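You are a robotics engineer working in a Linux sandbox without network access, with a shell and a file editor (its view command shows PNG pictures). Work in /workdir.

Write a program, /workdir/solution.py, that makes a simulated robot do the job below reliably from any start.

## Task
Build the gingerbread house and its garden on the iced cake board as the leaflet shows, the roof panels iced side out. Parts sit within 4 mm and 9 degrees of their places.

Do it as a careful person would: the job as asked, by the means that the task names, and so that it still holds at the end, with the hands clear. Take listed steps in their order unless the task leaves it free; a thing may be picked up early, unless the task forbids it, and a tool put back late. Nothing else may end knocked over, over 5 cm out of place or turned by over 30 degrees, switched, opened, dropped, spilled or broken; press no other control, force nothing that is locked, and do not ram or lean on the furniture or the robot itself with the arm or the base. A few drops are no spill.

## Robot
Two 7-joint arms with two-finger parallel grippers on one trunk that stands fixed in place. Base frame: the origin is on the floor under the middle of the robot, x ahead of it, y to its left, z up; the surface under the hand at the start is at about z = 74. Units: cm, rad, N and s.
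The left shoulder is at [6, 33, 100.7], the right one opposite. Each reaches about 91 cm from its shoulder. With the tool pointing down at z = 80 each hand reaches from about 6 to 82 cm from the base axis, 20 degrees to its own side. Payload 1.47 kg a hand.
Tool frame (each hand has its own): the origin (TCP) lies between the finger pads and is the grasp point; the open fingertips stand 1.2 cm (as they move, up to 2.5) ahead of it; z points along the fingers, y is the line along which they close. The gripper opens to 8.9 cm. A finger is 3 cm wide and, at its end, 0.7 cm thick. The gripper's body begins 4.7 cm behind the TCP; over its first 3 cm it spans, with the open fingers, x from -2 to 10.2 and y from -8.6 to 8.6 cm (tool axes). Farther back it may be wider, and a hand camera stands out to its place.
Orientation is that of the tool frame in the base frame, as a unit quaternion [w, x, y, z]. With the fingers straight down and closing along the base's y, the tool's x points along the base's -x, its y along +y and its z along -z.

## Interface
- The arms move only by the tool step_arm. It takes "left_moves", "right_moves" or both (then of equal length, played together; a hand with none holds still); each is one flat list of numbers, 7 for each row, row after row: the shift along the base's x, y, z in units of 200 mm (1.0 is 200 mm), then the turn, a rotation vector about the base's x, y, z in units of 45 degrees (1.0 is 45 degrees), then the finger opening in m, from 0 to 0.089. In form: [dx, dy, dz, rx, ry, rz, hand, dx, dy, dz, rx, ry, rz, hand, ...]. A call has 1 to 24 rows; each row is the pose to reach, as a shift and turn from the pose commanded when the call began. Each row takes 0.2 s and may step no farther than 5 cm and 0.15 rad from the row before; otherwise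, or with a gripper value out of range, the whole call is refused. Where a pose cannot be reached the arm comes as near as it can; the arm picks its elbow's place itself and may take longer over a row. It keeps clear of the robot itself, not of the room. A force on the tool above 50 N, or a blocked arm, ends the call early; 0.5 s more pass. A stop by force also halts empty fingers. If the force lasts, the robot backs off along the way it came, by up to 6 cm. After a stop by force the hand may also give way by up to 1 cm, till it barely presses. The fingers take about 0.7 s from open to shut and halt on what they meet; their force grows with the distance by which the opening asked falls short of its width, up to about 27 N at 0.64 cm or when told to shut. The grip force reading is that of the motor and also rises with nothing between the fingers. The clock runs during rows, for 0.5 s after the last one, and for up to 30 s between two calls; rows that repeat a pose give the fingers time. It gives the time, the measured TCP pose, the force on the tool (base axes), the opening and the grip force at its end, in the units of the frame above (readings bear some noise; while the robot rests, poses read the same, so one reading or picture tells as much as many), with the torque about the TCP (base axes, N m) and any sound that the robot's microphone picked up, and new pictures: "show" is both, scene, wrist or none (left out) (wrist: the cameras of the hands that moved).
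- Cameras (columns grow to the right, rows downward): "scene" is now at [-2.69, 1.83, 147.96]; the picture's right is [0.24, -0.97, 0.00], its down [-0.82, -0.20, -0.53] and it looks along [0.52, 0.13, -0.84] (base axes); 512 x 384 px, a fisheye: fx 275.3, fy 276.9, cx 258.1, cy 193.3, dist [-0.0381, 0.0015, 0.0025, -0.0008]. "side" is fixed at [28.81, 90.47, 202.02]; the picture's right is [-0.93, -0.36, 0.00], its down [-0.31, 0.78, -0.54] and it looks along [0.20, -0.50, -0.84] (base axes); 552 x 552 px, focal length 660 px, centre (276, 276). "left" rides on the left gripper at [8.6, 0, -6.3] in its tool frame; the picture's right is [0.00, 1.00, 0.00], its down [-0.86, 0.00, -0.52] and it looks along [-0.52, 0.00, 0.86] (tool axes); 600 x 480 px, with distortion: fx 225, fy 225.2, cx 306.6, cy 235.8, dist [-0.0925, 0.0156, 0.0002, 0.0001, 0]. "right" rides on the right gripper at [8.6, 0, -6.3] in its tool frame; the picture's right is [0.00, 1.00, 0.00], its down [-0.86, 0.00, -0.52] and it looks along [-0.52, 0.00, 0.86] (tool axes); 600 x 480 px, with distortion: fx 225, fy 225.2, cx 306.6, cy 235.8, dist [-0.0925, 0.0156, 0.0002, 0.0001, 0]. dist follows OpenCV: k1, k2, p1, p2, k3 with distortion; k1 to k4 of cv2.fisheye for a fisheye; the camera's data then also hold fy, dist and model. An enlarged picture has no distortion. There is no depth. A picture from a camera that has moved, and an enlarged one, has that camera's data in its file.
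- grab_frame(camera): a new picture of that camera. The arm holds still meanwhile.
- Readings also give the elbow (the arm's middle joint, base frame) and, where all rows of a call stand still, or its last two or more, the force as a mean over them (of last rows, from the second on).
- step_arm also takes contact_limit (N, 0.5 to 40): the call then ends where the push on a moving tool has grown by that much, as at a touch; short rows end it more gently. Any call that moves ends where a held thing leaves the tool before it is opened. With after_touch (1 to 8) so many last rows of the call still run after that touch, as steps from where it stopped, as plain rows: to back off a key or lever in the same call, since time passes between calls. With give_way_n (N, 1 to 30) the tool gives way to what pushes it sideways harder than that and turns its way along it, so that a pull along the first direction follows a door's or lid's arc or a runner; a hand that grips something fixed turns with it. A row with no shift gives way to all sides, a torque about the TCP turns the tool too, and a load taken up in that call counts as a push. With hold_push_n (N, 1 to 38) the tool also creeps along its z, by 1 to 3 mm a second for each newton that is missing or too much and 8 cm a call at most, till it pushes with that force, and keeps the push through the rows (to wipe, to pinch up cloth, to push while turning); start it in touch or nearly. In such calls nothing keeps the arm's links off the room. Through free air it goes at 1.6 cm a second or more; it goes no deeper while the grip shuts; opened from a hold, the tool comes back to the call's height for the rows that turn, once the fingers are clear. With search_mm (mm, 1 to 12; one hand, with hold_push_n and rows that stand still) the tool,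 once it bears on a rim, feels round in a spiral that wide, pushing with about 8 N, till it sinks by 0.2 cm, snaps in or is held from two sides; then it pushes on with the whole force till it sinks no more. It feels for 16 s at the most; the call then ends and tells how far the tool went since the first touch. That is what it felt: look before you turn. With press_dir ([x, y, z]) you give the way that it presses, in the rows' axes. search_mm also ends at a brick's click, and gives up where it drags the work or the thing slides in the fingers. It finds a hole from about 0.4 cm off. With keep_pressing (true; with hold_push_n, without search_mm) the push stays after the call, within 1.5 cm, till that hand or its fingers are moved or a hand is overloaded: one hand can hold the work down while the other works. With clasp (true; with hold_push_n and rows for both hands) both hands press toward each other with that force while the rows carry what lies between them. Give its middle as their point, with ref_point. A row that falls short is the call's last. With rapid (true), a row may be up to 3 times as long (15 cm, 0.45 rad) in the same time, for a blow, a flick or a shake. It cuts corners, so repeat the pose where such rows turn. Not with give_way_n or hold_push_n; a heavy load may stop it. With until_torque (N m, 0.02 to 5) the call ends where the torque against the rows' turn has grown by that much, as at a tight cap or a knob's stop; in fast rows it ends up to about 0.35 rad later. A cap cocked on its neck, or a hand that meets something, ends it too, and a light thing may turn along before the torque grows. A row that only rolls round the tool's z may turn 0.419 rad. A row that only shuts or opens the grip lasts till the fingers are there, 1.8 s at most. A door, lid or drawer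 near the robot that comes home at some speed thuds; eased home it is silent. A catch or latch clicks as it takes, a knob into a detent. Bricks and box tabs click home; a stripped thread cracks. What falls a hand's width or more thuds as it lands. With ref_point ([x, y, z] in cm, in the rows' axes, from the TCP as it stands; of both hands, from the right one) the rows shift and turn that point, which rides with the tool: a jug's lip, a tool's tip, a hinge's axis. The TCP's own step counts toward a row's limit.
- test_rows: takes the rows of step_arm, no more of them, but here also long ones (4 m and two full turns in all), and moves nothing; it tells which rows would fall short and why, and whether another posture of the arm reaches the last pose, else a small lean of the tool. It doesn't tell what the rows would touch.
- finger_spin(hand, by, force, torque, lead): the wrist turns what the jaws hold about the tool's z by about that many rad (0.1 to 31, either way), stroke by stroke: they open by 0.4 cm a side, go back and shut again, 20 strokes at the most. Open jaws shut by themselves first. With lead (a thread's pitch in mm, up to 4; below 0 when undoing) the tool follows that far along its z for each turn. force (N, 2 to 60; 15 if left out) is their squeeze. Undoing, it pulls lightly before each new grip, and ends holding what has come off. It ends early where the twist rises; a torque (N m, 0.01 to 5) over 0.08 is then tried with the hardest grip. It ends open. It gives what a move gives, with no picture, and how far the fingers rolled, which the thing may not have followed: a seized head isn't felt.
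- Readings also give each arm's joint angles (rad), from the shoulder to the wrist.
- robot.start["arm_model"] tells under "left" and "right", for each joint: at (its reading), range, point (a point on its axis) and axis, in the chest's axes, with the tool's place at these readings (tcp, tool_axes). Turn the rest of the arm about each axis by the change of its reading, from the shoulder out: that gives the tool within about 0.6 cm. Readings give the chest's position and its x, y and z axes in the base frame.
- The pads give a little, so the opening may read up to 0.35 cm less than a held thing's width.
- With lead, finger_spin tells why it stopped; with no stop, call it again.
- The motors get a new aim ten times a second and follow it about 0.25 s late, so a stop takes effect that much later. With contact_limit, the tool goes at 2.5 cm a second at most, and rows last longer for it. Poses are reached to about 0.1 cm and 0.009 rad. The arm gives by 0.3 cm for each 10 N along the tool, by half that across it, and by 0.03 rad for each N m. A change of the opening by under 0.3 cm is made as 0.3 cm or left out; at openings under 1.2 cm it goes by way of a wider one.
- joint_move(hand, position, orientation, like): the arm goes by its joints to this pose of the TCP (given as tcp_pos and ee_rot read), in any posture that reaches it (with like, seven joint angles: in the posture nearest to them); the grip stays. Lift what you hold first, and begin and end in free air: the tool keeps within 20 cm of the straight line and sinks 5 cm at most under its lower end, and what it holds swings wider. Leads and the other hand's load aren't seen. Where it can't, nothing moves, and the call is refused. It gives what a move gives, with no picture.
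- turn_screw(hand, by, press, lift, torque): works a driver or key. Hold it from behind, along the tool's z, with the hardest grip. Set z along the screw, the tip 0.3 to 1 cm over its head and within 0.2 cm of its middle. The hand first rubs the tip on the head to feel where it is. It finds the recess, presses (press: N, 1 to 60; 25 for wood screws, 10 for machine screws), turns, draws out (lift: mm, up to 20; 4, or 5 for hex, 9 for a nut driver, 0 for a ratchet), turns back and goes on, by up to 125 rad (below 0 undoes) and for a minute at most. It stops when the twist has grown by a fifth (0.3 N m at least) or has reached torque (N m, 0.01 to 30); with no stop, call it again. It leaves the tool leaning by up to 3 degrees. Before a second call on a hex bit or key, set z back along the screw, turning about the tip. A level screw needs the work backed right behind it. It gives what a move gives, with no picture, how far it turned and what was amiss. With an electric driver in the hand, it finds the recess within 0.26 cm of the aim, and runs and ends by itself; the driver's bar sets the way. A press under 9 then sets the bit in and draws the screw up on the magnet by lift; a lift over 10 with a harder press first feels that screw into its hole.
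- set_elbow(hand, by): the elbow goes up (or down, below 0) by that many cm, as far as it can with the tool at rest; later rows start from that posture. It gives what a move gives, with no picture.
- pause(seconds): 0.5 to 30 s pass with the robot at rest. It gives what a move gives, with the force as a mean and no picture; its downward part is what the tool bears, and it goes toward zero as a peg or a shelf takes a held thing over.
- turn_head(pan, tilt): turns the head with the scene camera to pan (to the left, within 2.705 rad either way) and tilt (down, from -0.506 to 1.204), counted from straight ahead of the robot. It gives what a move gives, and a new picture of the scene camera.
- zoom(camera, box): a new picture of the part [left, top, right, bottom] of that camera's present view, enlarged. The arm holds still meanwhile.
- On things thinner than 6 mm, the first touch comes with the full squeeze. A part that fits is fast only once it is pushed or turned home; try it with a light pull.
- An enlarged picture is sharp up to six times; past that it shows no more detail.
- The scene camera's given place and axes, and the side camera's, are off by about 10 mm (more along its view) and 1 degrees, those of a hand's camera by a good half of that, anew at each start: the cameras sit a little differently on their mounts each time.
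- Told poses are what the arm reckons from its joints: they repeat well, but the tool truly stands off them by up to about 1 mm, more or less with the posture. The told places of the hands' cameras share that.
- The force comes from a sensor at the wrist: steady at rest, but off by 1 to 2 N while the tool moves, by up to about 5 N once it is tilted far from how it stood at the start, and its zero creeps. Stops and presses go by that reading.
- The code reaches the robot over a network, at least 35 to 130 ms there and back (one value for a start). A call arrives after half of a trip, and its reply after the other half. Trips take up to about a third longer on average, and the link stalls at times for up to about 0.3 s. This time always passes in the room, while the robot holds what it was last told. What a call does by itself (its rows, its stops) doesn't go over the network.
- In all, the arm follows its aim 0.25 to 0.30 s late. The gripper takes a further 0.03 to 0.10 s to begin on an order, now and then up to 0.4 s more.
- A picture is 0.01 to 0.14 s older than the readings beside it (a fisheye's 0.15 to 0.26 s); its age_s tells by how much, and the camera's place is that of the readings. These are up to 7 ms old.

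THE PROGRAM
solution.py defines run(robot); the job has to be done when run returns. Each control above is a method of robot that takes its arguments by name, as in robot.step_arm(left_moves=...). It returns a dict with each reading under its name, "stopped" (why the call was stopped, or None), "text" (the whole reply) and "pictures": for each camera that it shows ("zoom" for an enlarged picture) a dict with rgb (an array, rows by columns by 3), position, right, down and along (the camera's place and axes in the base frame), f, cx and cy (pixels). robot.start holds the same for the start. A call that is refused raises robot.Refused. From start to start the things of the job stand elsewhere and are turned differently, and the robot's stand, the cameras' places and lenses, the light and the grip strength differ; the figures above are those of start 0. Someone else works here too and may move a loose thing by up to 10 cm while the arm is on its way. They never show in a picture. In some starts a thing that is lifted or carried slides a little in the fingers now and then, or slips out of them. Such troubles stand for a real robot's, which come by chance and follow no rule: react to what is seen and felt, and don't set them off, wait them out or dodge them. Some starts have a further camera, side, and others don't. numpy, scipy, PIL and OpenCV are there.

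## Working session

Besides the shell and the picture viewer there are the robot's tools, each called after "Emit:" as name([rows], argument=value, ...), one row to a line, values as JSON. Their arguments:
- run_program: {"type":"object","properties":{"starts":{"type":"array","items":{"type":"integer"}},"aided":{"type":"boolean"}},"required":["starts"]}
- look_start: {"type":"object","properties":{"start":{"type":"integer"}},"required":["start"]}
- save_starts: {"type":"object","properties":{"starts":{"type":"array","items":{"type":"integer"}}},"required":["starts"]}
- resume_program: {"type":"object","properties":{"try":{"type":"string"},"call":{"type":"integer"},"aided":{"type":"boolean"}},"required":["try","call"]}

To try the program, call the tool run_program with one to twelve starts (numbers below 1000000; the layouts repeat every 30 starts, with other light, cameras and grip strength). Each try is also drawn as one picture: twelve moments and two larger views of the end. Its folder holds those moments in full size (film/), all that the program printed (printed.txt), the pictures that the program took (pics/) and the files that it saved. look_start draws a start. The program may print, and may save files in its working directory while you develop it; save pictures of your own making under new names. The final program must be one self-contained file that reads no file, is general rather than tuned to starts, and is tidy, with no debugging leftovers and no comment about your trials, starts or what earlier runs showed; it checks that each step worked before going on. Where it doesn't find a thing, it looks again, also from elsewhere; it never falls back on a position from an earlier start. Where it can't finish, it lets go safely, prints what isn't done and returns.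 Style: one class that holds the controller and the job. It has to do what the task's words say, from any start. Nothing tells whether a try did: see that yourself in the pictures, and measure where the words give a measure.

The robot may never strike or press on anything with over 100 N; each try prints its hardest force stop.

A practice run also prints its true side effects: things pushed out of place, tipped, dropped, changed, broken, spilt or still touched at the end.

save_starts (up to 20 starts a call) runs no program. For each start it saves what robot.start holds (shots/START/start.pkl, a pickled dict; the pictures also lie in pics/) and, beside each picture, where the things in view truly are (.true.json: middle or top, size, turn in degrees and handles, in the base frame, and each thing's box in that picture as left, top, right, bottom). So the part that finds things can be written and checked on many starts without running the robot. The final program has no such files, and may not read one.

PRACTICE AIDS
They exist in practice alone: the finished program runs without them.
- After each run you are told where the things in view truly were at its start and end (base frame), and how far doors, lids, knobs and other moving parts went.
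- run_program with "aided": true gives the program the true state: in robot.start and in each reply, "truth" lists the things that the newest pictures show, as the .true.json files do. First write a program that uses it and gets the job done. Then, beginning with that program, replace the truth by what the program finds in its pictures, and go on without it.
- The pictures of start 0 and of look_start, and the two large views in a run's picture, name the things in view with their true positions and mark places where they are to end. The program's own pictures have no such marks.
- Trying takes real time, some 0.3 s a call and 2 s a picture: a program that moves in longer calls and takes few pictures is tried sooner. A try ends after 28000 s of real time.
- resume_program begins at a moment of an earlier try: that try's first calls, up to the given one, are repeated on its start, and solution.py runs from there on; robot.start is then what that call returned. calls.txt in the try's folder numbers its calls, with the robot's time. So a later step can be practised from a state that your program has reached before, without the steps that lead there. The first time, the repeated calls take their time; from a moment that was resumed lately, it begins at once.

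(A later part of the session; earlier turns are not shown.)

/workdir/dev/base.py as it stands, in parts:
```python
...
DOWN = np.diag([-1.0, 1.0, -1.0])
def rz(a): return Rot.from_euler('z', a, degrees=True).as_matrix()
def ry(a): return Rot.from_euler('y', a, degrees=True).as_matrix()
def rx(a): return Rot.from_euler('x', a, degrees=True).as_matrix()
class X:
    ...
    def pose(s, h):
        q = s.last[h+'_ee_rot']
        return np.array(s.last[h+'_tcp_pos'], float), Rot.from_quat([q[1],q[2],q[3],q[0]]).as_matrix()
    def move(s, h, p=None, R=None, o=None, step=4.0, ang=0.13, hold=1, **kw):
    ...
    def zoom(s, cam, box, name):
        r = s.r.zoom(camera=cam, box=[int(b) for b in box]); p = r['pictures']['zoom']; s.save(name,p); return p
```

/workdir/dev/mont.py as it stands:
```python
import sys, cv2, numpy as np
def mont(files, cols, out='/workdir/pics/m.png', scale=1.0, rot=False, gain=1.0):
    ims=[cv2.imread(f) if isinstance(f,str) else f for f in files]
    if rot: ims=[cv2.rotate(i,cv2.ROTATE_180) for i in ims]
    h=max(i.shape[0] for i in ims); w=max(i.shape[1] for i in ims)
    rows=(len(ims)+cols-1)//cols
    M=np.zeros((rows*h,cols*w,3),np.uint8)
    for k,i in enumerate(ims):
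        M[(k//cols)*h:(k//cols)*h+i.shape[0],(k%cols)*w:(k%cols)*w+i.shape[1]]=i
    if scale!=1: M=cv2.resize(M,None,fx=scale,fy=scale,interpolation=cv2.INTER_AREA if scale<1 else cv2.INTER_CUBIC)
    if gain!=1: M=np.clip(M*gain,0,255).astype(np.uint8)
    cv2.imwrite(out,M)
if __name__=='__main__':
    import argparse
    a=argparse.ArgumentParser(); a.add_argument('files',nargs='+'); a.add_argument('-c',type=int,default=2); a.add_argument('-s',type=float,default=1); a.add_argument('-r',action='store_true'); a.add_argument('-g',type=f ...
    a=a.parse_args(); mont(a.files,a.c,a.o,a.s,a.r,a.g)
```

View /workdir/pics/m.png

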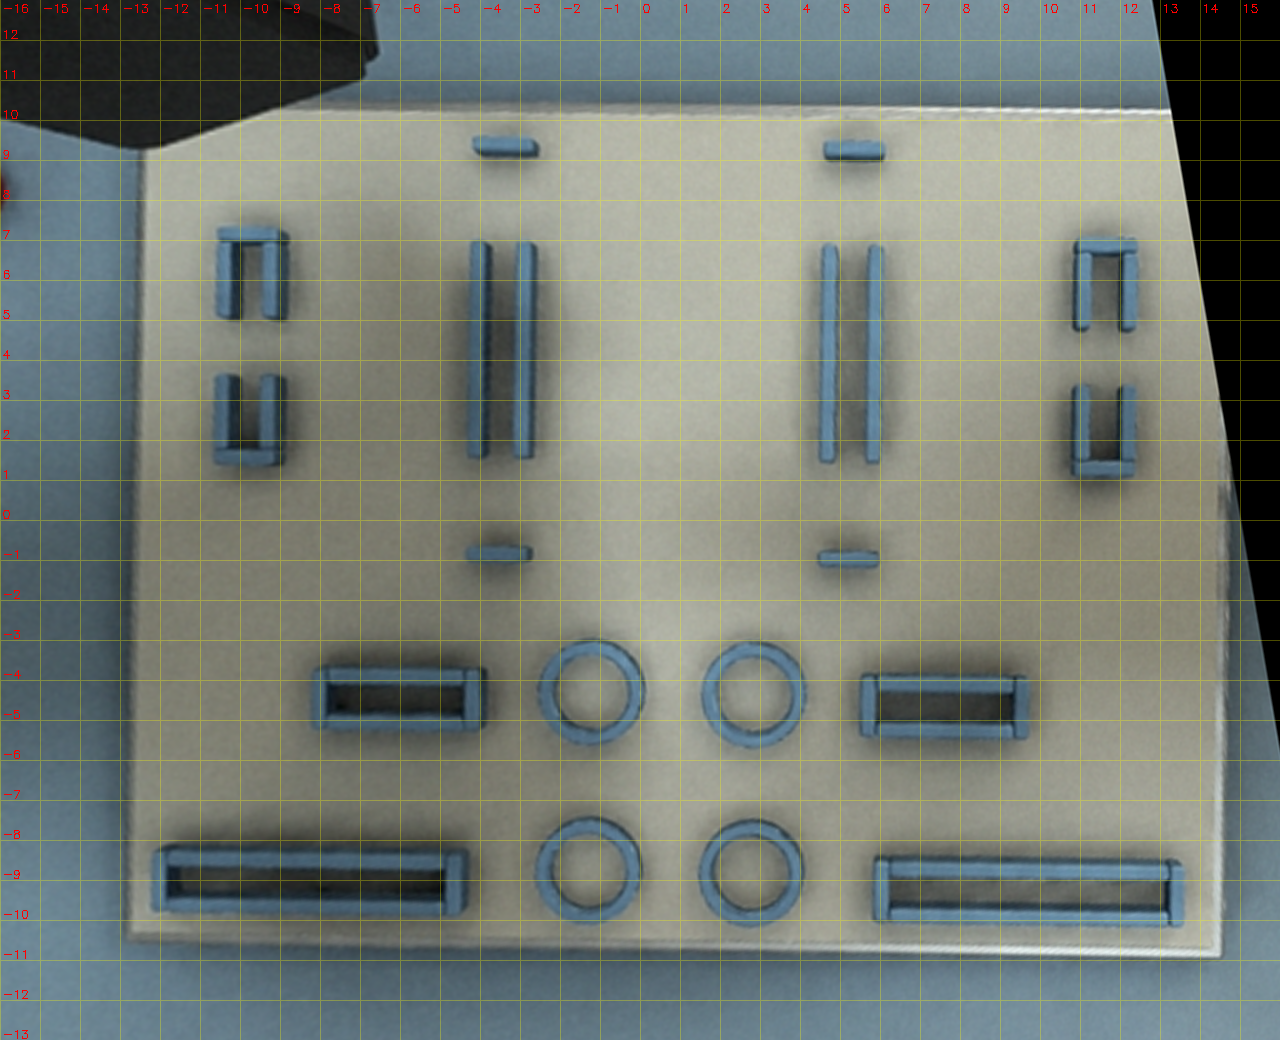

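```bash
cd /workdir && cat > dev/p4.py <<'EOF'
def run(robot):
    x = X(robot)
    # table touch
    x.move('right',[40,-15,85],DOWN,o=0,hold=4)
    x.move('right',[40,-15,75],DOWN,step=0.5,contact_limit=3)
    x.move('right',[40,-15,85],DOWN)
    # garden rack: near edge
    x.move('right',[46,-16,76.9],DOWN)
    x.move('right',[56,-16,76.9],DOWN,step=0.5,contact_limit=12)
    x.move('right',[44,-16,78],DOWN)
    x.move('right',[40,-25,100],DOWN)
    # board: push from its left side toward the right
    x.move('left',[52,29,100],rz(90)@DOWN,o=0,hold=4)
    x.move('left',[36,17,90],DOWN)
    x.move('left',[34,17,76.9],DOWN)
    x.move('left',[44,15.2,76.9],DOWN,step=0.5,contact_limit=12)
    x.move('left',[34,17,80],DOWN)
    x.move('left',[33,54,85],DOWN)
    x.move('left',[35,58,76.9],DOWN)
    x.move('left',[43,54.3,76.9],DOWN,step=0.5,contact_limit=12)
    x.move('left',[35,58,80],DOWN)
    x.move('left',[35,45,100],DOWN)
EOF
cat dev/base.py dev/p4.py > solution.py
```

```text
(no output)
```

Emit:
run_program(starts=[0], aided=true)

```text
start 0: the program ran to its end; ended at 39 s after 17 calls; force stops 0; side effects: none; picture: runs/006_start0/film.png
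truly, at the start (base frame, cm): iced cake board middle [51.1, 14.6, 75.0], turned 170.0 degrees; gingerbread wall middle [47.6, 59.6, 78.2], turned -115.0 degrees; gingerbread gable middle [61.2, 46.2, 80.9], turned -115.0 degrees; gingerbread roof panel middle [50.3, 51.3, 79.2], turned -115.0 degrees; tree foot middle [73.1, -9.6, 77.5], turned -86.0 degrees; tree top middle [78.6, -9.3, 78.8], turned -86.0 degrees; gingerbread man middle [67.6, -10.0, 78.1], turned -86.0 degrees; gingerbread fence middle [62.1, -9.8, 76.6], turned -86.0 degrees; gingerbread wall middle [42.2, 48.1, 78.2], turned -115.0 degrees; gingerbread gable middle [66.1, 43.8, 80.9], turned -115.0 degrees; gingerbread roof panel middle [55.6, 48.8, 79.2], turned -115.0 degrees; tree foot middle [73.7, -19.6, 77.5], turned -86.0 degrees; tree top middle [79.2, -19.3, 78.8], turned -86.0 degrees; gingerbread man middle [68.2, -20.0, 78.1], turned -86.0 degrees; gingerbread fence middle [62.8, -20.8, 76.6], turned -86.0 degrees; candy stick middle [53.6, 38.2, 76.3], turned -25.0 degrees
truly, at the end (base frame, cm): iced cake board middle [51.8, 14.5, 75.0], turned 170.0 degrees; gingerbread wall middle [48.0, 59.6, 78.2], turned -115.0 degrees; gingerbread gable middle [61.5, 46.0, 80.9], turned -116.0 degrees; gingerbread roof panel middle [50.7, 51.2, 79.2], turned -116.0 degrees; tree foot middle [73.4, -9.6, 77.5], turned -86.0 degrees; tree top middle [78.9, -9.3, 78.8], turned -86.0 degrees; gingerbread man middle [67.9, -10.0, 78.1], turned -86.0 degrees; gingerbread fence middle [62.4, -9.8, 76.6], turned -86.0 degrees; gingerbread wall middle [42.5, 48.0, 78.2], turned -116.0 degrees; gingerbread gable middle [66.4, 43.7, 80.9], turned -116.0 degrees; gingerbread roof panel middle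 [55.9, 48.7, 79.2], turned -116.0 degrees; tree foot middle [74.0, -19.6, 77.5], turned -87.0 degrees; tree top middle [79.5, -19.3, 78.8], turned -87.0 degrees; gingerbread man middle [68.5, -19.9, 78.1], turned -87.0 degrees; gingerbread fence middle [63.1, -20.8, 76.6], turned -86.0 degrees; candy stick middle [53.8, 38.2, 76.3], turned -26.0 degrees
.93] err [0.02 0.04 0.03] 0.0049 F [-0.1, 0.2, 0.2] o 0.0 21.6 q [1.164, 0.353, -0.731, 2.358, 0.442, 0.565, -3.058]
STOP stopped in row 12 (right hand): the force on the tool changed by as much as was asked; the commanded pose now lies on the row's line, as far along as the tool got
right at [ 50.53 -16.04  76.89] err [-5.47 -0.04 -0.01] 0.0045 F [-0.3, 0.2, 0.0] o 0.0 21.9 q [0.942, 0.429, -0.572, 2.199, 0.4, 0.618, -3.063]
right at [ 43.93 -15.96  77.99] err [-0.07  0.04 -0.01] 0.0045 F [-0.1, 0.0, -0.2] o 0.0 21.7 q [1.009, 0.209, -0.565, 2.447, 0.22, 0.524, -2.88]
right at [ 40.04 -25.05  99.95] err [ 0.04 -0.05 -0.05] 0.0049 F [-0.3, 0.1, -0.1] o 0.0 21.8 q [0.901, -0.522, -0.564, 2.356, -0.284, 1.248, -2.651]
left at [52.05 28.98 99.98] err [ 0.05 -0.02 -0.02] 0.0053 F [-0.1, 0.0, 0.1] o 0.0 18.1 q [1.065, -0.073, -0.951, 1.993, -0.065, 1.197, -1.431]
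left at [35.95 17.03 90.06] err [-0.05  0.03  0.06] 0.0102 F [0.0, 0.1, 0.1] o 0.0 18.3 q [1.347, -0.525, -0.829, 2.581, -0.452, 0.979, -2.293]
left at [34.02 16.98 76.9 ] err [ 0.02 -0.02  0.  ] 0.0082 F [0.0, -0.2, 0.1] o 0.0 17.6 q [1.607, -0.066, -1.119, 2.77, -0.161, 0.41, -2.501]
STOP stopped in row 5 (left hand): the force on the tool changed by as much as was asked; the commanded pose now lies on the row's line, as far along as the tool got
left at [35.24 16.74 76.88] err [-8.76  1.54 -0.02] 0.0115 F [-0.2, 0.0, -0.1] o 0.0 18.3 q [1.644, 0.01, -1.131, 2.73, 0.019, 0.417, -2.644]
left at [33.99 17.   79.97] err [-0.01  0.   -0.03] 0.013 F [-0.2, 0.0, -0.1] o 0.0 18.2 q [1.464, -0.272, -1.023, 2.763, -0.447, 0.557, -2.299]
left at [33.01 54.07 84.97] err [ 0.01  0.07 -0.03] 0.0028 F [-0.1, 0.0, 0.1] o 0.0 18.8 q [0.686, -0.901, -1.307, 2.576, -0.981, 1.143, -3.063]
left at [35.05 57.93 76.91] err [ 0.05 -0.07  0.01] 0.0045 F [0.0, 0.1, 0.0] o 0.0 19.0 q [0.969, -0.866, -1.728, 2.464, -1.176, 0.955, -3.037]
STOP stopped in row 14 (left hand): the force on the tool changed by as much as was asked; the commanded pose now lies on the row's line, as far along as the tool got
left at [40.23 55.54 76.92] err [-2.77  1.24  0.02] 0.006 F [0.0, -0.2, -0.1] o 0.0 18.2 q [1.19, -0.88, -1.778, 2.372, -1.162, 0.97, -2.923]
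left at [34.93 58.06 80.02] err [-0.07  0.06  0.02] 0.0126 F [-0.1, -0.3, -0.1] o 0.0 18.5 q [0.878, -0.916, -1.593, 2.468, -1.136, 1.051, -3.061]
left at [ 35.03  45.   100.04] err [0.03 0.   0.04] 0.0072 F [-0.1, -0.1, -0.1] o 0.0 17.7 q [0.75, -0.929, -0.82, 2.405, -0.63, 1.499, -2.906]
```

```bash
cd /workdir && head -5 runs/006_start0/printed.txt | cut -c1-200; cat > dev/p4.py <<'EOF'
def run(robot):
    x = X(robot)
    def push(h,a,b):
        a=np.array(a,float); b=np.array(b,float); n=int(np.linalg.norm(b-a)/1.0)
        for k in range(1,n+1):
            p0,_=x.pose(h); d=a+(b-a)*k/n-p0
            rows=[[*(d*j/4/20),0,0,0,0] for j in range(1,5)]
            x.last=robot.step_arm(**{h+'_moves':[float(v) for r in rows for v in r]})
            print(x.last[h+'_tcp_pos'],x.last[h+'_contact_force'],x.last['stopped'])
    x.move('right',[40,-15,85],DOWN,o=0,hold=4)
    x.move('right',[48,-16,76.9],DOWN)
    push('right',[48,-16,76.9],[57,-16,76.9])
    x.move('right',[44,-16,78],DOWN)
    x.move('right',[40,-25,100],DOWN)
    x.move('left',[36,17,90],DOWN,o=0)
    x.move('left',[33,17,76.9],DOWN)
    push('left',[33,17,76.9],[42,15.5,76.9])
    x.move('left',[34,17,80],DOWN)
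    x.move('left',[35,25,100],DOWN)
EOF
cat dev/base.py dev/p4.py > solution.py
```

```text
right at [ 39.97 -14.95  84.95] err [-0.03  0.05 -0.05] 0.0035 F [-0.2, 0.1, 0.2] o 0.0 22.2 q [1.466, -0.162, -0.981, 2.512, -0.201, 0.735, -2.503]
STOP stopped in row 19 (right hand): the force on the tool changed by as much as was asked; the commanded pose now lies on the row's line, as far along as the tool got
right at [ 40.03 -15.04  76.47] err [ 0.03 -0.04  1.47] 0.0035 F [-0.2, 0.1, 0.0] o 0.0 22.1 q [1.428, 0.244, -0.887, 2.545, 0.415, 0.478, -2.958]
right at [ 39.95 -15.01  84.98] err [-0.05 -0.01 -0.02] 0.0102 F [-0.3, -0.1, -0.2] o 0.0 22.0 q [1.518, -0.19, -1.038, 2.52, -0.243, 0.726, -2.471]
right at [ 46.02 -15.96  76.93] err [0.02 0.04 0.03] 0.0049 F [-0.1, 0.2, 0.2] o 0.0 21.6 q [1.164, 0.353, -0.731, 2.358, 0.442, 0.565, -3.058]
```

Emit:
run_program(starts=[0], aided=true)

```text
start 0: the program ran to its end; ended at 40 s after 26 calls; force stops 0; side effects: none; picture: runs/007_start0/film.png
truly, at the start (base frame, cm): iced cake board middle [51.1, 14.6, 75.0], turned 170.0 degrees; gingerbread wall middle [47.6, 59.6, 78.2], turned -115.0 degrees; gingerbread gable middle [61.2, 46.2, 80.9], turned -115.0 degrees; gingerbread roof panel middle [50.3, 51.3, 79.2], turned -115.0 degrees; tree foot middle [73.1, -9.6, 77.5], turned -86.0 degrees; tree top middle [78.6, -9.3, 78.8], turned -86.0 degrees; gingerbread man middle [67.6, -10.0, 78.1], turned -86.0 degrees; gingerbread fence middle [62.1, -9.8, 76.6], turned -86.0 degrees; gingerbread wall middle [42.2, 48.1, 78.2], turned -115.0 degrees; gingerbread gable middle [66.1, 43.8, 80.9], turned -115.0 degrees; gingerbread roof panel middle [55.6, 48.8, 79.2], turned -115.0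 degrees; tree foot middle [73.7, -19.6, 77.5], turned -86.0 degrees; tree top middle [79.2, -19.3, 78.8], turned -86.0 degrees; gingerbread man middle [68.2, -20.0, 78.1], turned -86.0 degrees; gingerbread fence middle [62.8, -20.8, 76.6], turned -86.0 degrees; candy stick middle [53.6, 38.2, 76.3], turned -25.0 degrees
truly, at the end (base frame, cm): iced cake board middle [57.8, 13.8, 75.0], turned 171.0 degrees; gingerbread wall middle [47.6, 59.6, 78.2], turned -115.0 degrees; gingerbread gable middle [61.2, 46.2, 80.9], turned -115.0 degrees; gingerbread roof panel middle [50.3, 51.3, 79.2], turned -115.0 degrees; tree foot middle [79.6, -9.5, 77.5], turned -86.0 degrees; tree top middle [85.1, -9.1, 78.8], turned -86.0 degrees; gingerbread man middle [74.2, -9.9, 78.1], turned -86.0 degrees; gingerbread fence middle [68.7, -9.8, 76.6], turned -86.0 degrees; gingerbread wall middle [42.2, 48.1, 78.2], turned -115.0 degrees; gingerbread gable middle [66.1, 43.8, 80.9], turned -115.0 degrees; gingerbread roof panel middle [55.6, 48.8, 79.2], turned -115.0 degrees; tree foot middle [80.3, -19.4, 77.5], turned -86.0 degrees; tree top middle [85.8, -19.1, 78.8], turned -86.0 degrees; gingerbread man middle [74.9, -19.8, 78.1], turned -86.0 degrees; gingerbread fence middle [69.5, -20.7, 76.6], turned -86.0 degrees; candy stick middle [53.6, 38.2, 76.3], turned -25.0 degrees
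right at [ 39.97 -14.95  84.95] err [-0.03  0.05 -0.05] 0.0035 F [-0.2, 0.1, 0.2] o 0.0 22.2 q [1.466, -0.162, -0.981, 2.512, -0.201, 0.735, -2.503]
right at [ 47.97 -15.99  76.93] err [-0.03  0.01  0.03] 0.0087 F [-0.2, 0.0, 0.1] o 0.0 22.1 q [1.045, 0.375, -0.642, 2.299, 0.422, 0.574, -3.06]
[49.01, -16.09, 76.96] [-0.3, 0.0, -0.2] None
[50.04, -16.0, 76.82] [-0.2, 0.2, 0.0] None
[50.53, -15.94, 76.84] [-9.4, -0.1, 4.0] None
[52.12, -16.01, 76.82] [-5.1, 0.0, -0.6] None
[53.01, -16.01, 76.88] [-5.6, -0.4, -0.4] None
[53.93, -15.99, 76.89] [-6.5, -0.4, 0.4] None
[55.01, -15.94, 76.96] [-7.3, -0.3, 0.8] None
[55.91, -16.07, 76.87] [-8.1, -0.1, 1.1] None
[57.09, -16.01, 76.85] [-5.8, -0.5, -0.6] None
right at [ 44.37 -15.97  78.24] err [0.37 0.03 0.24] 0.011 F [0.0, 0.2, -0.1] o 0.0 21.9 q [0.7, 0.185, -0.272, 2.44, 0.087, 0.518, -2.787]
right at [ 40.01 -25.1  100.02] err [ 0.01 -0.1   0.02] 0.0094 F [-0.1, -0.1, -0.2] o 0.0 22.0 q [0.642, -0.461, -0.356, 2.358, -0.159, 1.225, -2.761]
left at [35.95 16.96 89.98] err [-0.05 -0.04 -0.02] 0.0049 F [-0.1, -0.1, 0.1] o 0.0 18.1 q [1.319, -0.499, -0.798, 2.578, -0.428, 0.974, -2.3]
left at [33.1  17.06 76.94] err [0.1  0.06 0.04] 0.0085 F [0.1, 0.0, 0.1] o 0.0 18.4 q [1.545, -0.113, -1.07, 2.803, -0.246, 0.401, -2.442]
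[33.9, 16.82, 76.91] [-0.1, -0.1, 0.2] None
[35.01, 16.62, 76.83] [0.0, -0.1, -0.1] None
[35.95, 16.58, 76.89] [-3.2, 0.8, -0.9] None
[36.96, 16.29, 76.88] [-3.8, 0.4, 0.0] None
[37.87, 16.19, 76.93] [-4.5, 0.2, -2.2] None
[39.14, 15.93, 76.89] [-5.2, -0.8, 1.1] None
[39.95, 15.92, 76.94] [-5.2, 0.7, 2.0] None
[41.14, 15.63, 76.93] [-2.4, 1.3, -0.6] None
[41.87, 15.47, 76.88] [-5.2, 0.5, 1.4] None
left at [34.11 17.02 79.94] err [ 0.11  0.02 -0.06] 0.0098 F [-0.1, 0.0, 0.0] o 0.0 18.5 q [1.326, -0.218, -0.867, 2.763, -0.33, 0.539, -2.384]
left at [ 35.07  25.03 100.07] err [0.07 0.03 0.07] 0.0049 F [0.0, -0.3, -0.1] o 0.0 18.0 q [1.077, -0.775, -0.618, 2.463, -0.428, 1.375, -2.443]
```

```bash
cd /workdir && cat >> dev/base.py <<'EOF'
def proj(p, P):
    c = np.array([p['right'],p['down'],p['along']]) @ (np.array(P,float)-p['position'])
    uv,_ = cv2.projectPoints(c[None],np.zeros(3),np.zeros(3),np.array([[p['f'],0,p['cx']],[0,p['fy'],p['cy']],[0,0,1]]),np.array(p['dist']))
    return uv.ravel(), c[2]
CC=np.array([[0,1,0],[-0.856,0,-0.517],[-0.517,0,0.856]]).T
def zat(x,h,P,half,name):
    t,R=x.pose(h); C=R@CC
    p=dict(position=t+R@[8.6,0,-6.3],right=C[:,0],down=C[:,1],along=C[:,2],f=225,fy=225.2,cx=306.6,cy=235.8,dist=[-0.0925,0.0156,0.0002,0.0001,0])
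    (u,v),z = proj(p,P)
    w = min(299,max(50,half*225/z))
    u=np.clip(u,w,600-w); v=np.clip(v,w*.8,480-w*.8)
    return x.zoom(h,[u-w,v-w*.8,u+w,v+w*.8],name)
def T(psi,pitch=0,roll=0): return rz(psi)@ry(-pitch)@rx(roll)@DOWN
EOF
cat > dev/p5.py <<'EOF'
def run(robot):
    x = X(robot)
    B=np.array([51.1,14.6,75.5])
    for h,away in (('left',[40,40,105]),('right',[40,-20,105])):
        k=0
        for psi,pitch,hh in ((30,0,19),(110,0,19),(110,0,12),(190,0,19),(190,-20,19),(265,0,19),(190,0,27),(120,15,19)):
            R=T(psi,pitch); ps=B+[0,0,hh]-rz(psi)@[3+hh*np.tan(np.radians(pitch)),0,0]
            if h=='right': ps=ps+[-3,-4,0]
            x.move(h,ps,R)
            zat(x,h,B,19,f'cal_{h}{k}'); k+=1
        x.move(h,away,T(90))
    # right gripper seen by the left camera
    x.move('right',[50,-3,100],T(90))
    for name,psi,os_ in (('gx',270,(8.9,5,3,1.6,0.7,0)),('gy',180,(8.9,1.6))):
        x.move('right',[50,-3,100],T(180))
        x.move('right',[50,-3,100],T(psi) if psi==180 else T(90))
        x.move('left',[50,19,103],T(180,0)); x.move('left',[50,19,103],T(270,59))
        for o in os_:
            x.move('right',o=o,hold=5)
            zat(x,'left',[50,-3,106],15,f'{name}{o}')
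    x.move('left',[50,25,103],T(200,0))
    # small moves
    for d in (0.1,0.1,-0.1,-0.1,0.05,0.05,0.2,-0.2,0.0):
        r=robot.step_arm(left_moves=[d/20,0,0,0,0,0,0.089]*2); print(d,r['left_tcp_pos'],r['left_ee_rot'])
EOF
cat dev/base.py dev/p5.py > solution.py
```

```text
(no output)
```

Emit:
run_program(starts=[0], aided=true)

```text
start 0: the program ran to its end; ended at 104 s after 70 calls; force stops 0; side effects: none; picture: runs/008_start0/film.png
truly, at the start (base frame, cm): iced cake board middle [51.1, 14.6, 75.0], turned 170.0 degrees; gingerbread wall middle [47.6, 59.6, 78.2], turned -115.0 degrees; gingerbread gable middle [61.2, 46.2, 80.9], turned -115.0 degrees; gingerbread roof panel middle [50.3, 51.3, 79.2], turned -115.0 degrees; tree foot middle [73.1, -9.6, 77.5], turned -86.0 degrees; tree top middle [78.6, -9.3, 78.8], turned -86.0 degrees; gingerbread man middle [67.6, -10.0, 78.1], turned -86.0 degrees; gingerbread fence middle [62.1, -9.8, 76.6], turned -86.0 degrees; gingerbread wall middle [42.2, 48.1, 78.2], turned -115.0 degrees; gingerbread gable middle [66.1, 43.8, 80.9], turned -115.0 degrees; gingerbread roof panel middle [55.6, 48.8, 79.2], turned -115.0 degrees; tree foot middle [73.7, -19.6, 77.5], turned -86.0 degrees; tree top middle [79.2, -19.3, 78.8], turned -86.0 degrees; gingerbread man middle [68.2, -20.0, 78.1], turned -86.0 degrees; gingerbread fence middle [62.8, -20.8, 76.6], turned -86.0 degrees; candy stick middle [53.6, 38.2, 76.3], turned -25.0 degrees
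truly, at the end (base frame, cm): iced cake board middle [51.1, 14.6, 75.0], turned 170.0 degrees; gingerbread wall middle [47.6, 59.6, 78.2], turned -115.0 degrees; gingerbread gable middle [61.2, 46.2, 80.9], turned -115.0 degrees; gingerbread roof panel middle [50.3, 51.3, 79.2], turned -115.0 degrees; tree foot middle [73.1, -9.6, 77.5], turned -86.0 degrees; tree top middle [78.6, -9.3, 78.8], turned -86.0 degrees; gingerbread man middle [67.6, -10.0, 78.1], turned -86.0 degrees; gingerbread fence middle [62.1, -9.8, 76.6], turned -86.0 degrees; gingerbread wall middle [42.2, 48.1, 78.2], turned -115.0 degrees; gingerbread gable middle [66.1, 43.8, 80.9], turned -115.0 degrees; gingerbread roof panel middle [55.6, 48.8, 79.2], turned -115.0 degrees; tree foot middle [73.7, -19.6, 77.5], turned -86.0 degrees; tree top middle [79.2, -19.3, 78.8], turned -86.0 degrees; gingerbread man middle [68.2, -20.0, 78.1], turned -86.0 degrees; gingerbread fence middle [62.8, -20.8, 76.6], turned -86.0 degrees; candy stick middle [53.6, 38.2, 76.3], turned -25.0 degrees
2, -0.065, 1.283, 0.367]
left at [ 50.01  18.99 102.95] err [ 0.01 -0.01 -0.05] 0.0072 F [1.4, 0.7, 1.1] o 8.87 0.1 q [0.878, -0.054, -0.993, 2.147, 1.004, 1.36, 1.052]
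right at [ 50.01  -3.1  100.  ] err [ 0.   -0.02  0.01] 0.0 F [-0.2, 0.3, -0.2] o 8.87 0.0 q [-0.401, 1.257, 1.92, 1.604, -1.225, 1.895, 2.882]
right at [ 49.99  -2.98 100.01] err [-0.02  0.12  0.01] 0.0 F [-0.2, 0.1, -0.2] o 5.0 0.2 q [-0.398, 1.255, 1.918, 1.602, -1.225, 1.895, 2.882]
right at [ 49.99  -2.98 100.02] err [0.   0.   0.01] 0.0 F [-0.2, 0.1, -0.2] o 2.99 0.0 q [-0.398, 1.255, 1.918, 1.602, -1.225, 1.895, 2.882]
right at [ 49.99  -2.98 100.02] err [0. 0. 0.] 0.0 F [-0.3, 0.2, -0.3] o 1.6 0.0 q [-0.398, 1.255, 1.918, 1.602, -1.225, 1.895, 2.882]
right at [ 49.99  -2.98 100.02] err [0. 0. 0.] 0.0 F [-0.3, 0.1, -0.3] o 0.82 0.1 q [-0.398, 1.255, 1.918, 1.602, -1.225, 1.895, 2.882]
right at [ 49.99  -2.98 100.02] err [0. 0. 0.] 0.0 F [-0.3, 0.1, -0.3] o 0.0 21.4 q [-0.398, 1.255, 1.918, 1.602, -1.225, 1.895, 2.882]
right at [50.02 -3.04 99.99] err [ 0.02 -0.04 -0.01] 0.0 F [-0.3, 0.0, -0.1] o 0.0 22.1 q [-0.361, 1.354, 2.004, 1.602, -1.319, 1.986, 1.342]
right at [ 50.02  -3.04 100.  ] err [ 0.02 -0.04  0.  ] 0.002 F [-0.4, 0.1, -0.1] o 0.0 22.4 q [-0.361, 1.354, 2.004, 1.602, -1.319, 1.986, 1.344]
left at [ 50.05  19.   103.05] err [0.05 0.   0.05] 0.006 F [0.1, -0.2, 0.1] o 8.87 0.0 q [1.178, -0.089, -0.838, 1.925, -0.07, 1.274, 0.367]
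left at [ 49.9   18.97 102.97] err [-0.1  -0.03 -0.03] 0.0073 F [1.2, 0.6, 1.0] o 8.87 0.0 q [0.948, -0.056, -1.065, 2.149, 1.009, 1.368, 1.051]
right at [ 50.02  -3.04 100.  ] err [ 0.01 -0.01  0.01] 0.0 F [-0.2, 0.3, -0.1] o 8.87 0.0 q [-0.361, 1.354, 2.004, 1.602, -1.319, 1.984, 1.342]
right at [50.02 -3.04 99.99] err [ 0.    0.   -0.01] 0.0 F [-0.3, 0.2, -0.2] o 1.56 0.0 q [-0.361, 1.354, 2.004, 1.602, -1.319, 1.984, 1.342]
left at [ 50.07  25.07 103.02] err [0.07 0.07 0.02] 0.0061 F [0.0, 0.0, 0.2] o 8.87 0.1 q [1.129, -0.178, -0.881, 1.979, -0.147, 1.274, 0.644]
0.1 [50.16, 25.07, 102.99] [0.0, 0.985, 0.174, 0.003]
0.1 [50.26, 25.1, 103.0] [0.0, 0.985, 0.174, 0.003]
-0.1 [50.13, 25.05, 103.0] [0.0, 0.985, 0.173, 0.003]
-0.1 [50.05, 25.02, 102.98] [0.0, 0.985, 0.173, 0.003]
0.05 [50.06, 25.02, 102.99] [0.0, 0.985, 0.173, 0.003]
0.05 [50.17, 25.07, 102.98] [0.0, 0.985, 0.174, 0.003]
0.2 [50.37, 25.01, 102.98] [0.0, 0.985, 0.174, 0.003]
-0.2 [50.16, 25.05, 102.99] [0.0, 0.985, 0.173, 0.003]
0.0 [50.17, 25.05, 102.98] [0.0, 0.985, 0.173, 0.003]
```

```bash
cd /workdir/runs/008_start0; python3 /workdir/dev/mont.py gx8.9.png gx5.png gx3.png gx1.6.png gx0.7.png gy1.6.png -c 3 -r -g 1.4 -s 0.9 -o /workdir/pics/m.png; python3 /workdir/dev/mont.py cal_left{0,1,2,3,4,7}.png cal_right{1,3}.png -c 4 -s 0.6 -o /workdir/pics/m2.png
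```

```text
(no output)
```

View /workdir/pics/m.png

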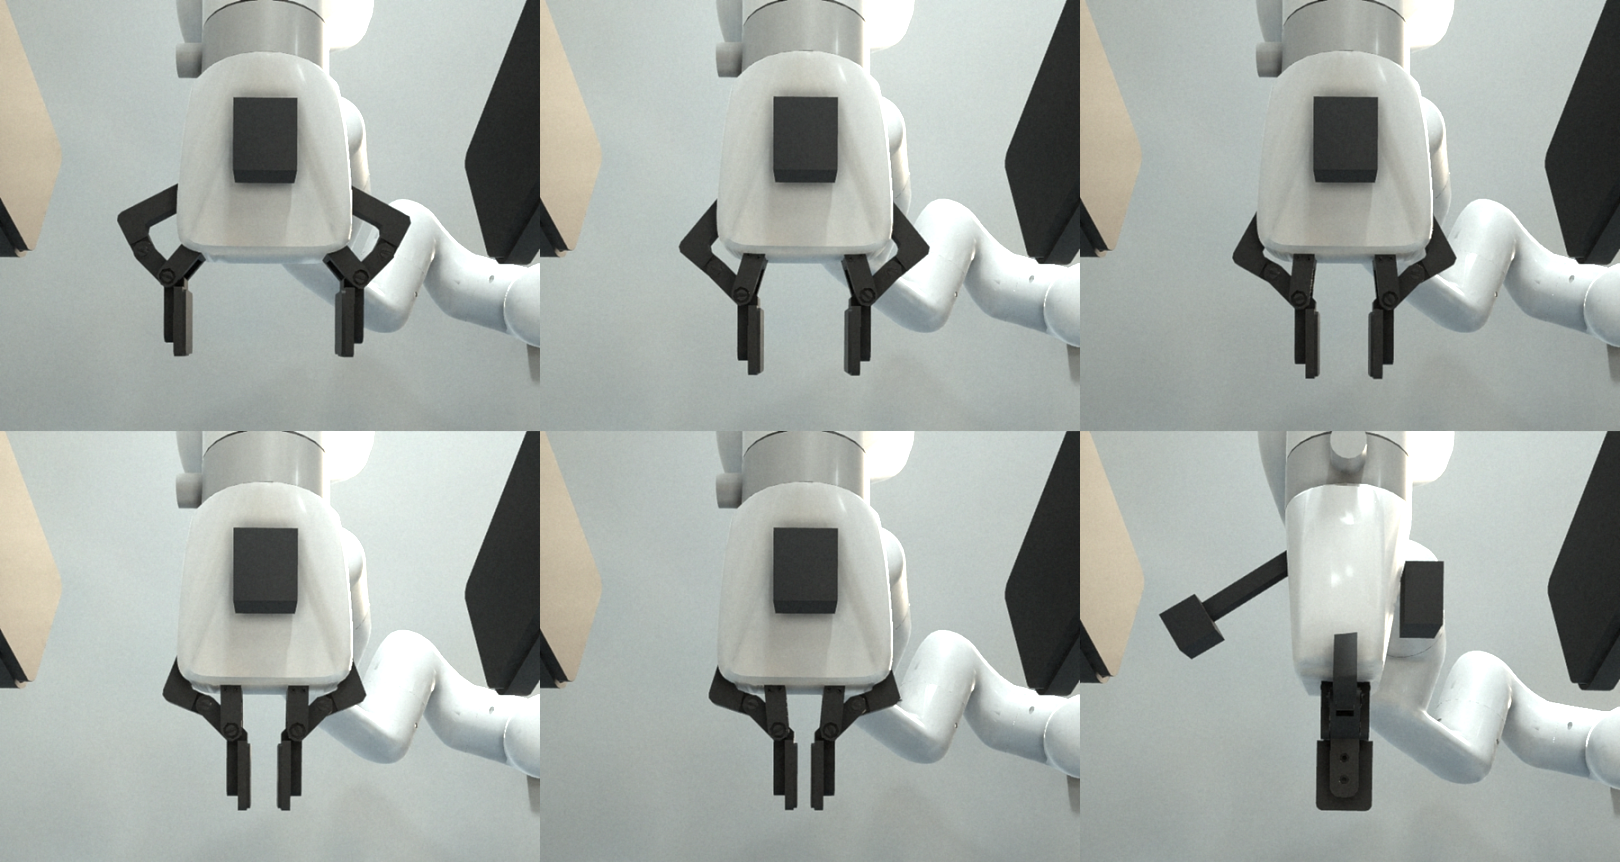

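View /workdir/pics/m2.png

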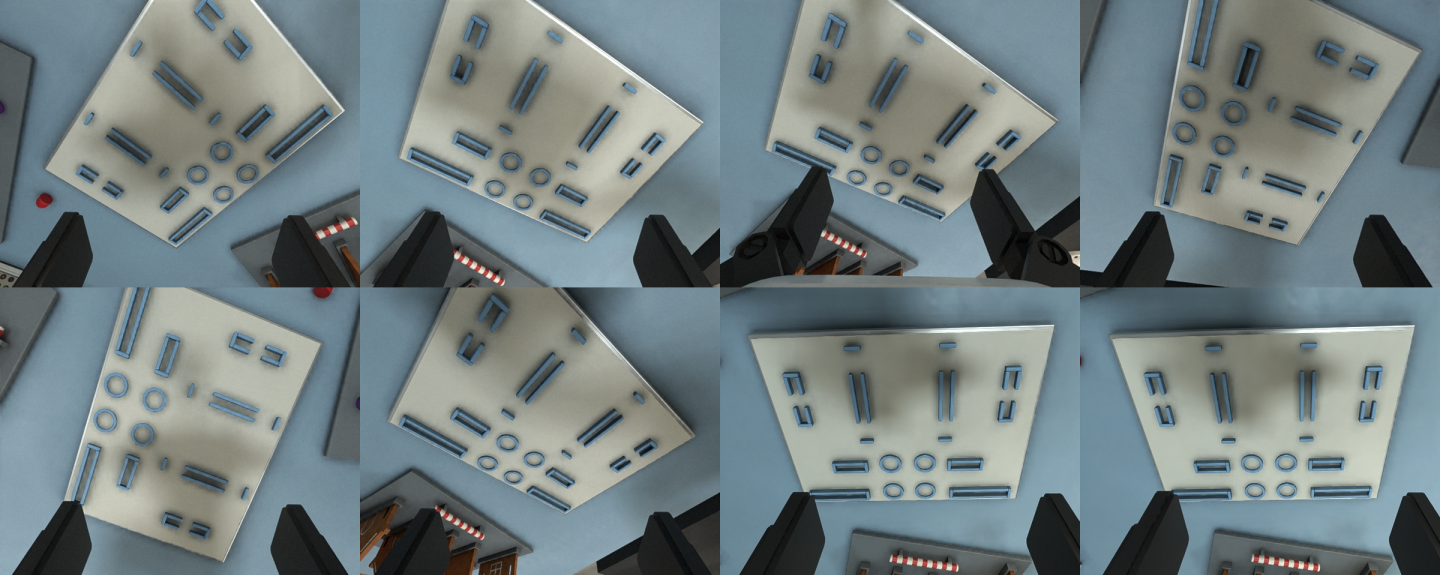

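```bash
cd /workdir/runs/008_start0 && head -22 printed.txt | cut -c1-190; cat calls.txt | head -40 | cut -c1-150
```

```text
left at [48.54 13.07 94.52] err [ 0.04 -0.03  0.02] 0.0026 F [0.0, 0.1, 0.0] o 8.87 0.1 q [1.435, 0.042, -1.007, 2.08, 0.038, 1.038, -2.211]
left at [52.08 11.78 94.46] err [-0.05 -0.   -0.04] 0.0022 F [-0.1, 0.1, 0.1] o 8.87 0.0 q [1.477, 0.325, -1.155, 1.918, 0.332, 1.114, -1.031]
left at [52.18 11.78 87.54] err [ 0.05 -0.    0.04] 0.009 F [-0.1, -0.1, -0.1] o 8.87 0.1 q [1.398, 0.433, -1.058, 2.012, 0.466, 0.955, -1.117]
left at [54.   15.1  94.49] err [-0.05 -0.02 -0.01] 0.005 F [0.0, -0.1, 0.0] o 8.87 0.0 q [1.531, 0.559, -1.395, 1.883, 0.593, 1.211, 0.11]
left at [47.25 14.03 94.48] err [ 0.01  0.11 -0.02] 0.007 F [-0.3, -0.3, -0.2] o 8.87 0.0 q [2.283, 0.716, -1.88, 2.375, 0.691, 0.81, 0.154]
left at [51.39 17.51 94.54] err [ 0.03 -0.08  0.04] 0.003 F [-0.2, -0.2, 0.1] o 8.87 0.0 q [1.67, 0.773, -1.653, 1.983, 0.798, 1.337, 1.232]
left at [ 54.04  15.13 102.52] err [-0.01  0.01  0.02] 0.0036 F [0.0, -0.1, 0.1] o 8.87 0.1 q [1.541, 0.461, -1.443, 1.714, 0.466, 1.388, 0.194]
left at [55.15  7.58 94.43] err [ 0.   -0.01 -0.07] 0.0073 F [-0.4, 0.0, -0.1] o 8.87 0.0 q [1.175, 0.691, -0.939, 1.395, 0.365, 1.518, -0.796]
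left at [ 39.94  40.   105.02] err [-0.06  0.    0.02] 0.0069 F [0.0, -0.2, 0.1] o 8.87 0.0 q [1.115, -0.906, -0.867, 2.187, -0.644, 1.623, -1.126]
right at [45.47  9.12 94.47] err [-0.03  0.02 -0.03] 0.0041 F [-0.3, 0.2, -0.1] o 8.87 0.1 q [1.407, 0.475, -0.733, 1.604, 0.337, 1.192, -3.06]
right at [47.84  8.17 94.61] err [-1.29  0.39  0.11] 0.556 F [-0.4, 0.2, 0.1] o 8.87 0.1 q [-0.045, 1.487, 1.977, 1.463, -1.527, 1.979, -3.06]
right at [47.7   8.27 94.53] err [-1.43  0.49  7.03] 0.5545 F [-0.2, 0.2, -0.1] o 8.87 0.0 q [-0.04, 1.485, 1.974, 1.459, -1.525, 1.979, -3.06]
right at [47.7   8.27 94.52] err [-3.35 -2.85  0.02] 1.9507 F [-0.3, 0.2, -0.1] o 8.87 0.0 q [-0.04, 1.485, 1.974, 1.459, -1.525, 1.979, -3.06]
right at [47.7   8.27 94.52] err [ 3.46 -1.65  0.02] 1.9717 F [-0.4, 0.3, -0.1] o 8.87 0.0 q [-0.04, 1.485, 1.974, 1.459, -1.525, 1.979, -3.06]
right at [48.32 13.62 94.44] err [-0.04  0.03 -0.06] 0.0065 F [-0.3, 0.0, -0.1] o 8.87 0.0 q [0.141, 1.422, 1.904, 1.227, -1.545, 1.93, -0.082]
right at [ 51.05  11.08 102.56] err [-0.   -0.04  0.06] 0.0045 F [-0.2, 0.0, -0.2] o 8.87 0.2 q [0.199, 1.25, 1.906, 0.977, -1.475, 2.018, 1.077]
right at [52.18  3.56 94.48] err [ 0.03 -0.03 -0.02] 0.0061 F [-0.1, 0.0, 0.0] o 8.87 0.0 q [-0.257, 1.587, 2.018, 1.497, -1.408, 1.836, 2.346]
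right at [ 39.98 -19.95 104.97] err [-0.02  0.05 -0.03] 0.0049 F [-0.3, 0.1, -0.2] o 8.87 0.1 q [-0.883, 1.438, 2.318, 2.063, -1.037, 2.133, 2.962]
right at [49.99 -3.05 99.99] err [-0.01 -0.05 -0.01] 0.0 F [-0.2, 0.0, 0.2] o 8.87 0.1 q [-0.408, 1.253, 1.918, 1.611, -1.223, 1.887, 2.887]
right at [ 49.99  -2.95 100.  ] err [-0.01  0.05  0.  ] 0.0063 F [-0.2, 0.0, 0.0] o 8.87 0.1 q [-0.354, 1.36, 2.007, 1.595, -1.323, 1.993, 1.342]
right at [ 50.01  -3.1  100.  ] err [ 0.01 -0.1   0.  ] 0.0069 F [-0.4, 0.2, 0.1] o 8.87 0.1 q [-0.401, 1.257, 1.92, 1.604, -1.227, 1.897, 2.882]
left at [ 49.98  18.99 103.07] err [-0.02 -0.01  0.07] 0.0089 F [0.1, -0.1, 0.1] o 8.87 0.0 q [1.176, -0.084, -0.836, 1.92, -0.065, 1.283, 0.367]
1 1.9 s step_arm
2 1.9 s zoom
3 5.0 s step_arm
4 5.0 s zoom
5 6.3 s step_arm
6 6.3 s zoom
7 9.4 s step_arm
8 9.5 s zoom
9 10.9 s step_arm
10 11.0 s zoom
11 14.1 s step_arm
12 14.1 s zoom
13 17.2 s step_arm
14 17.2 s zoom
15 20.1 s step_arm
16 20.1 s zoom
17 23.0 s step_arm
18 25.4 s step_arm
19 25.4 s zoom
20 27.7 s step_arm
21 27.8 s zoom
22 28.6 s step_arm
23 28.7 s zoom
24 29.6 s step_arm
25 29.6 s zoom
26 30.5 s step_arm
27 30.5 s zoom
28 36.0 s step_arm
29 37.0 s step_arm
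30 37.0 s zoom
31 40.1 s step_arm
32 40.2 s zoom
33 43.0 s step_arm
34 43.1 s zoom
35 45.5 s step_arm
36 47.6 s step_arm
37 51.0 s step_arm
38 54.4 s step_arm
39 57.8 s step_arm
40 61.4 s step_arm
```

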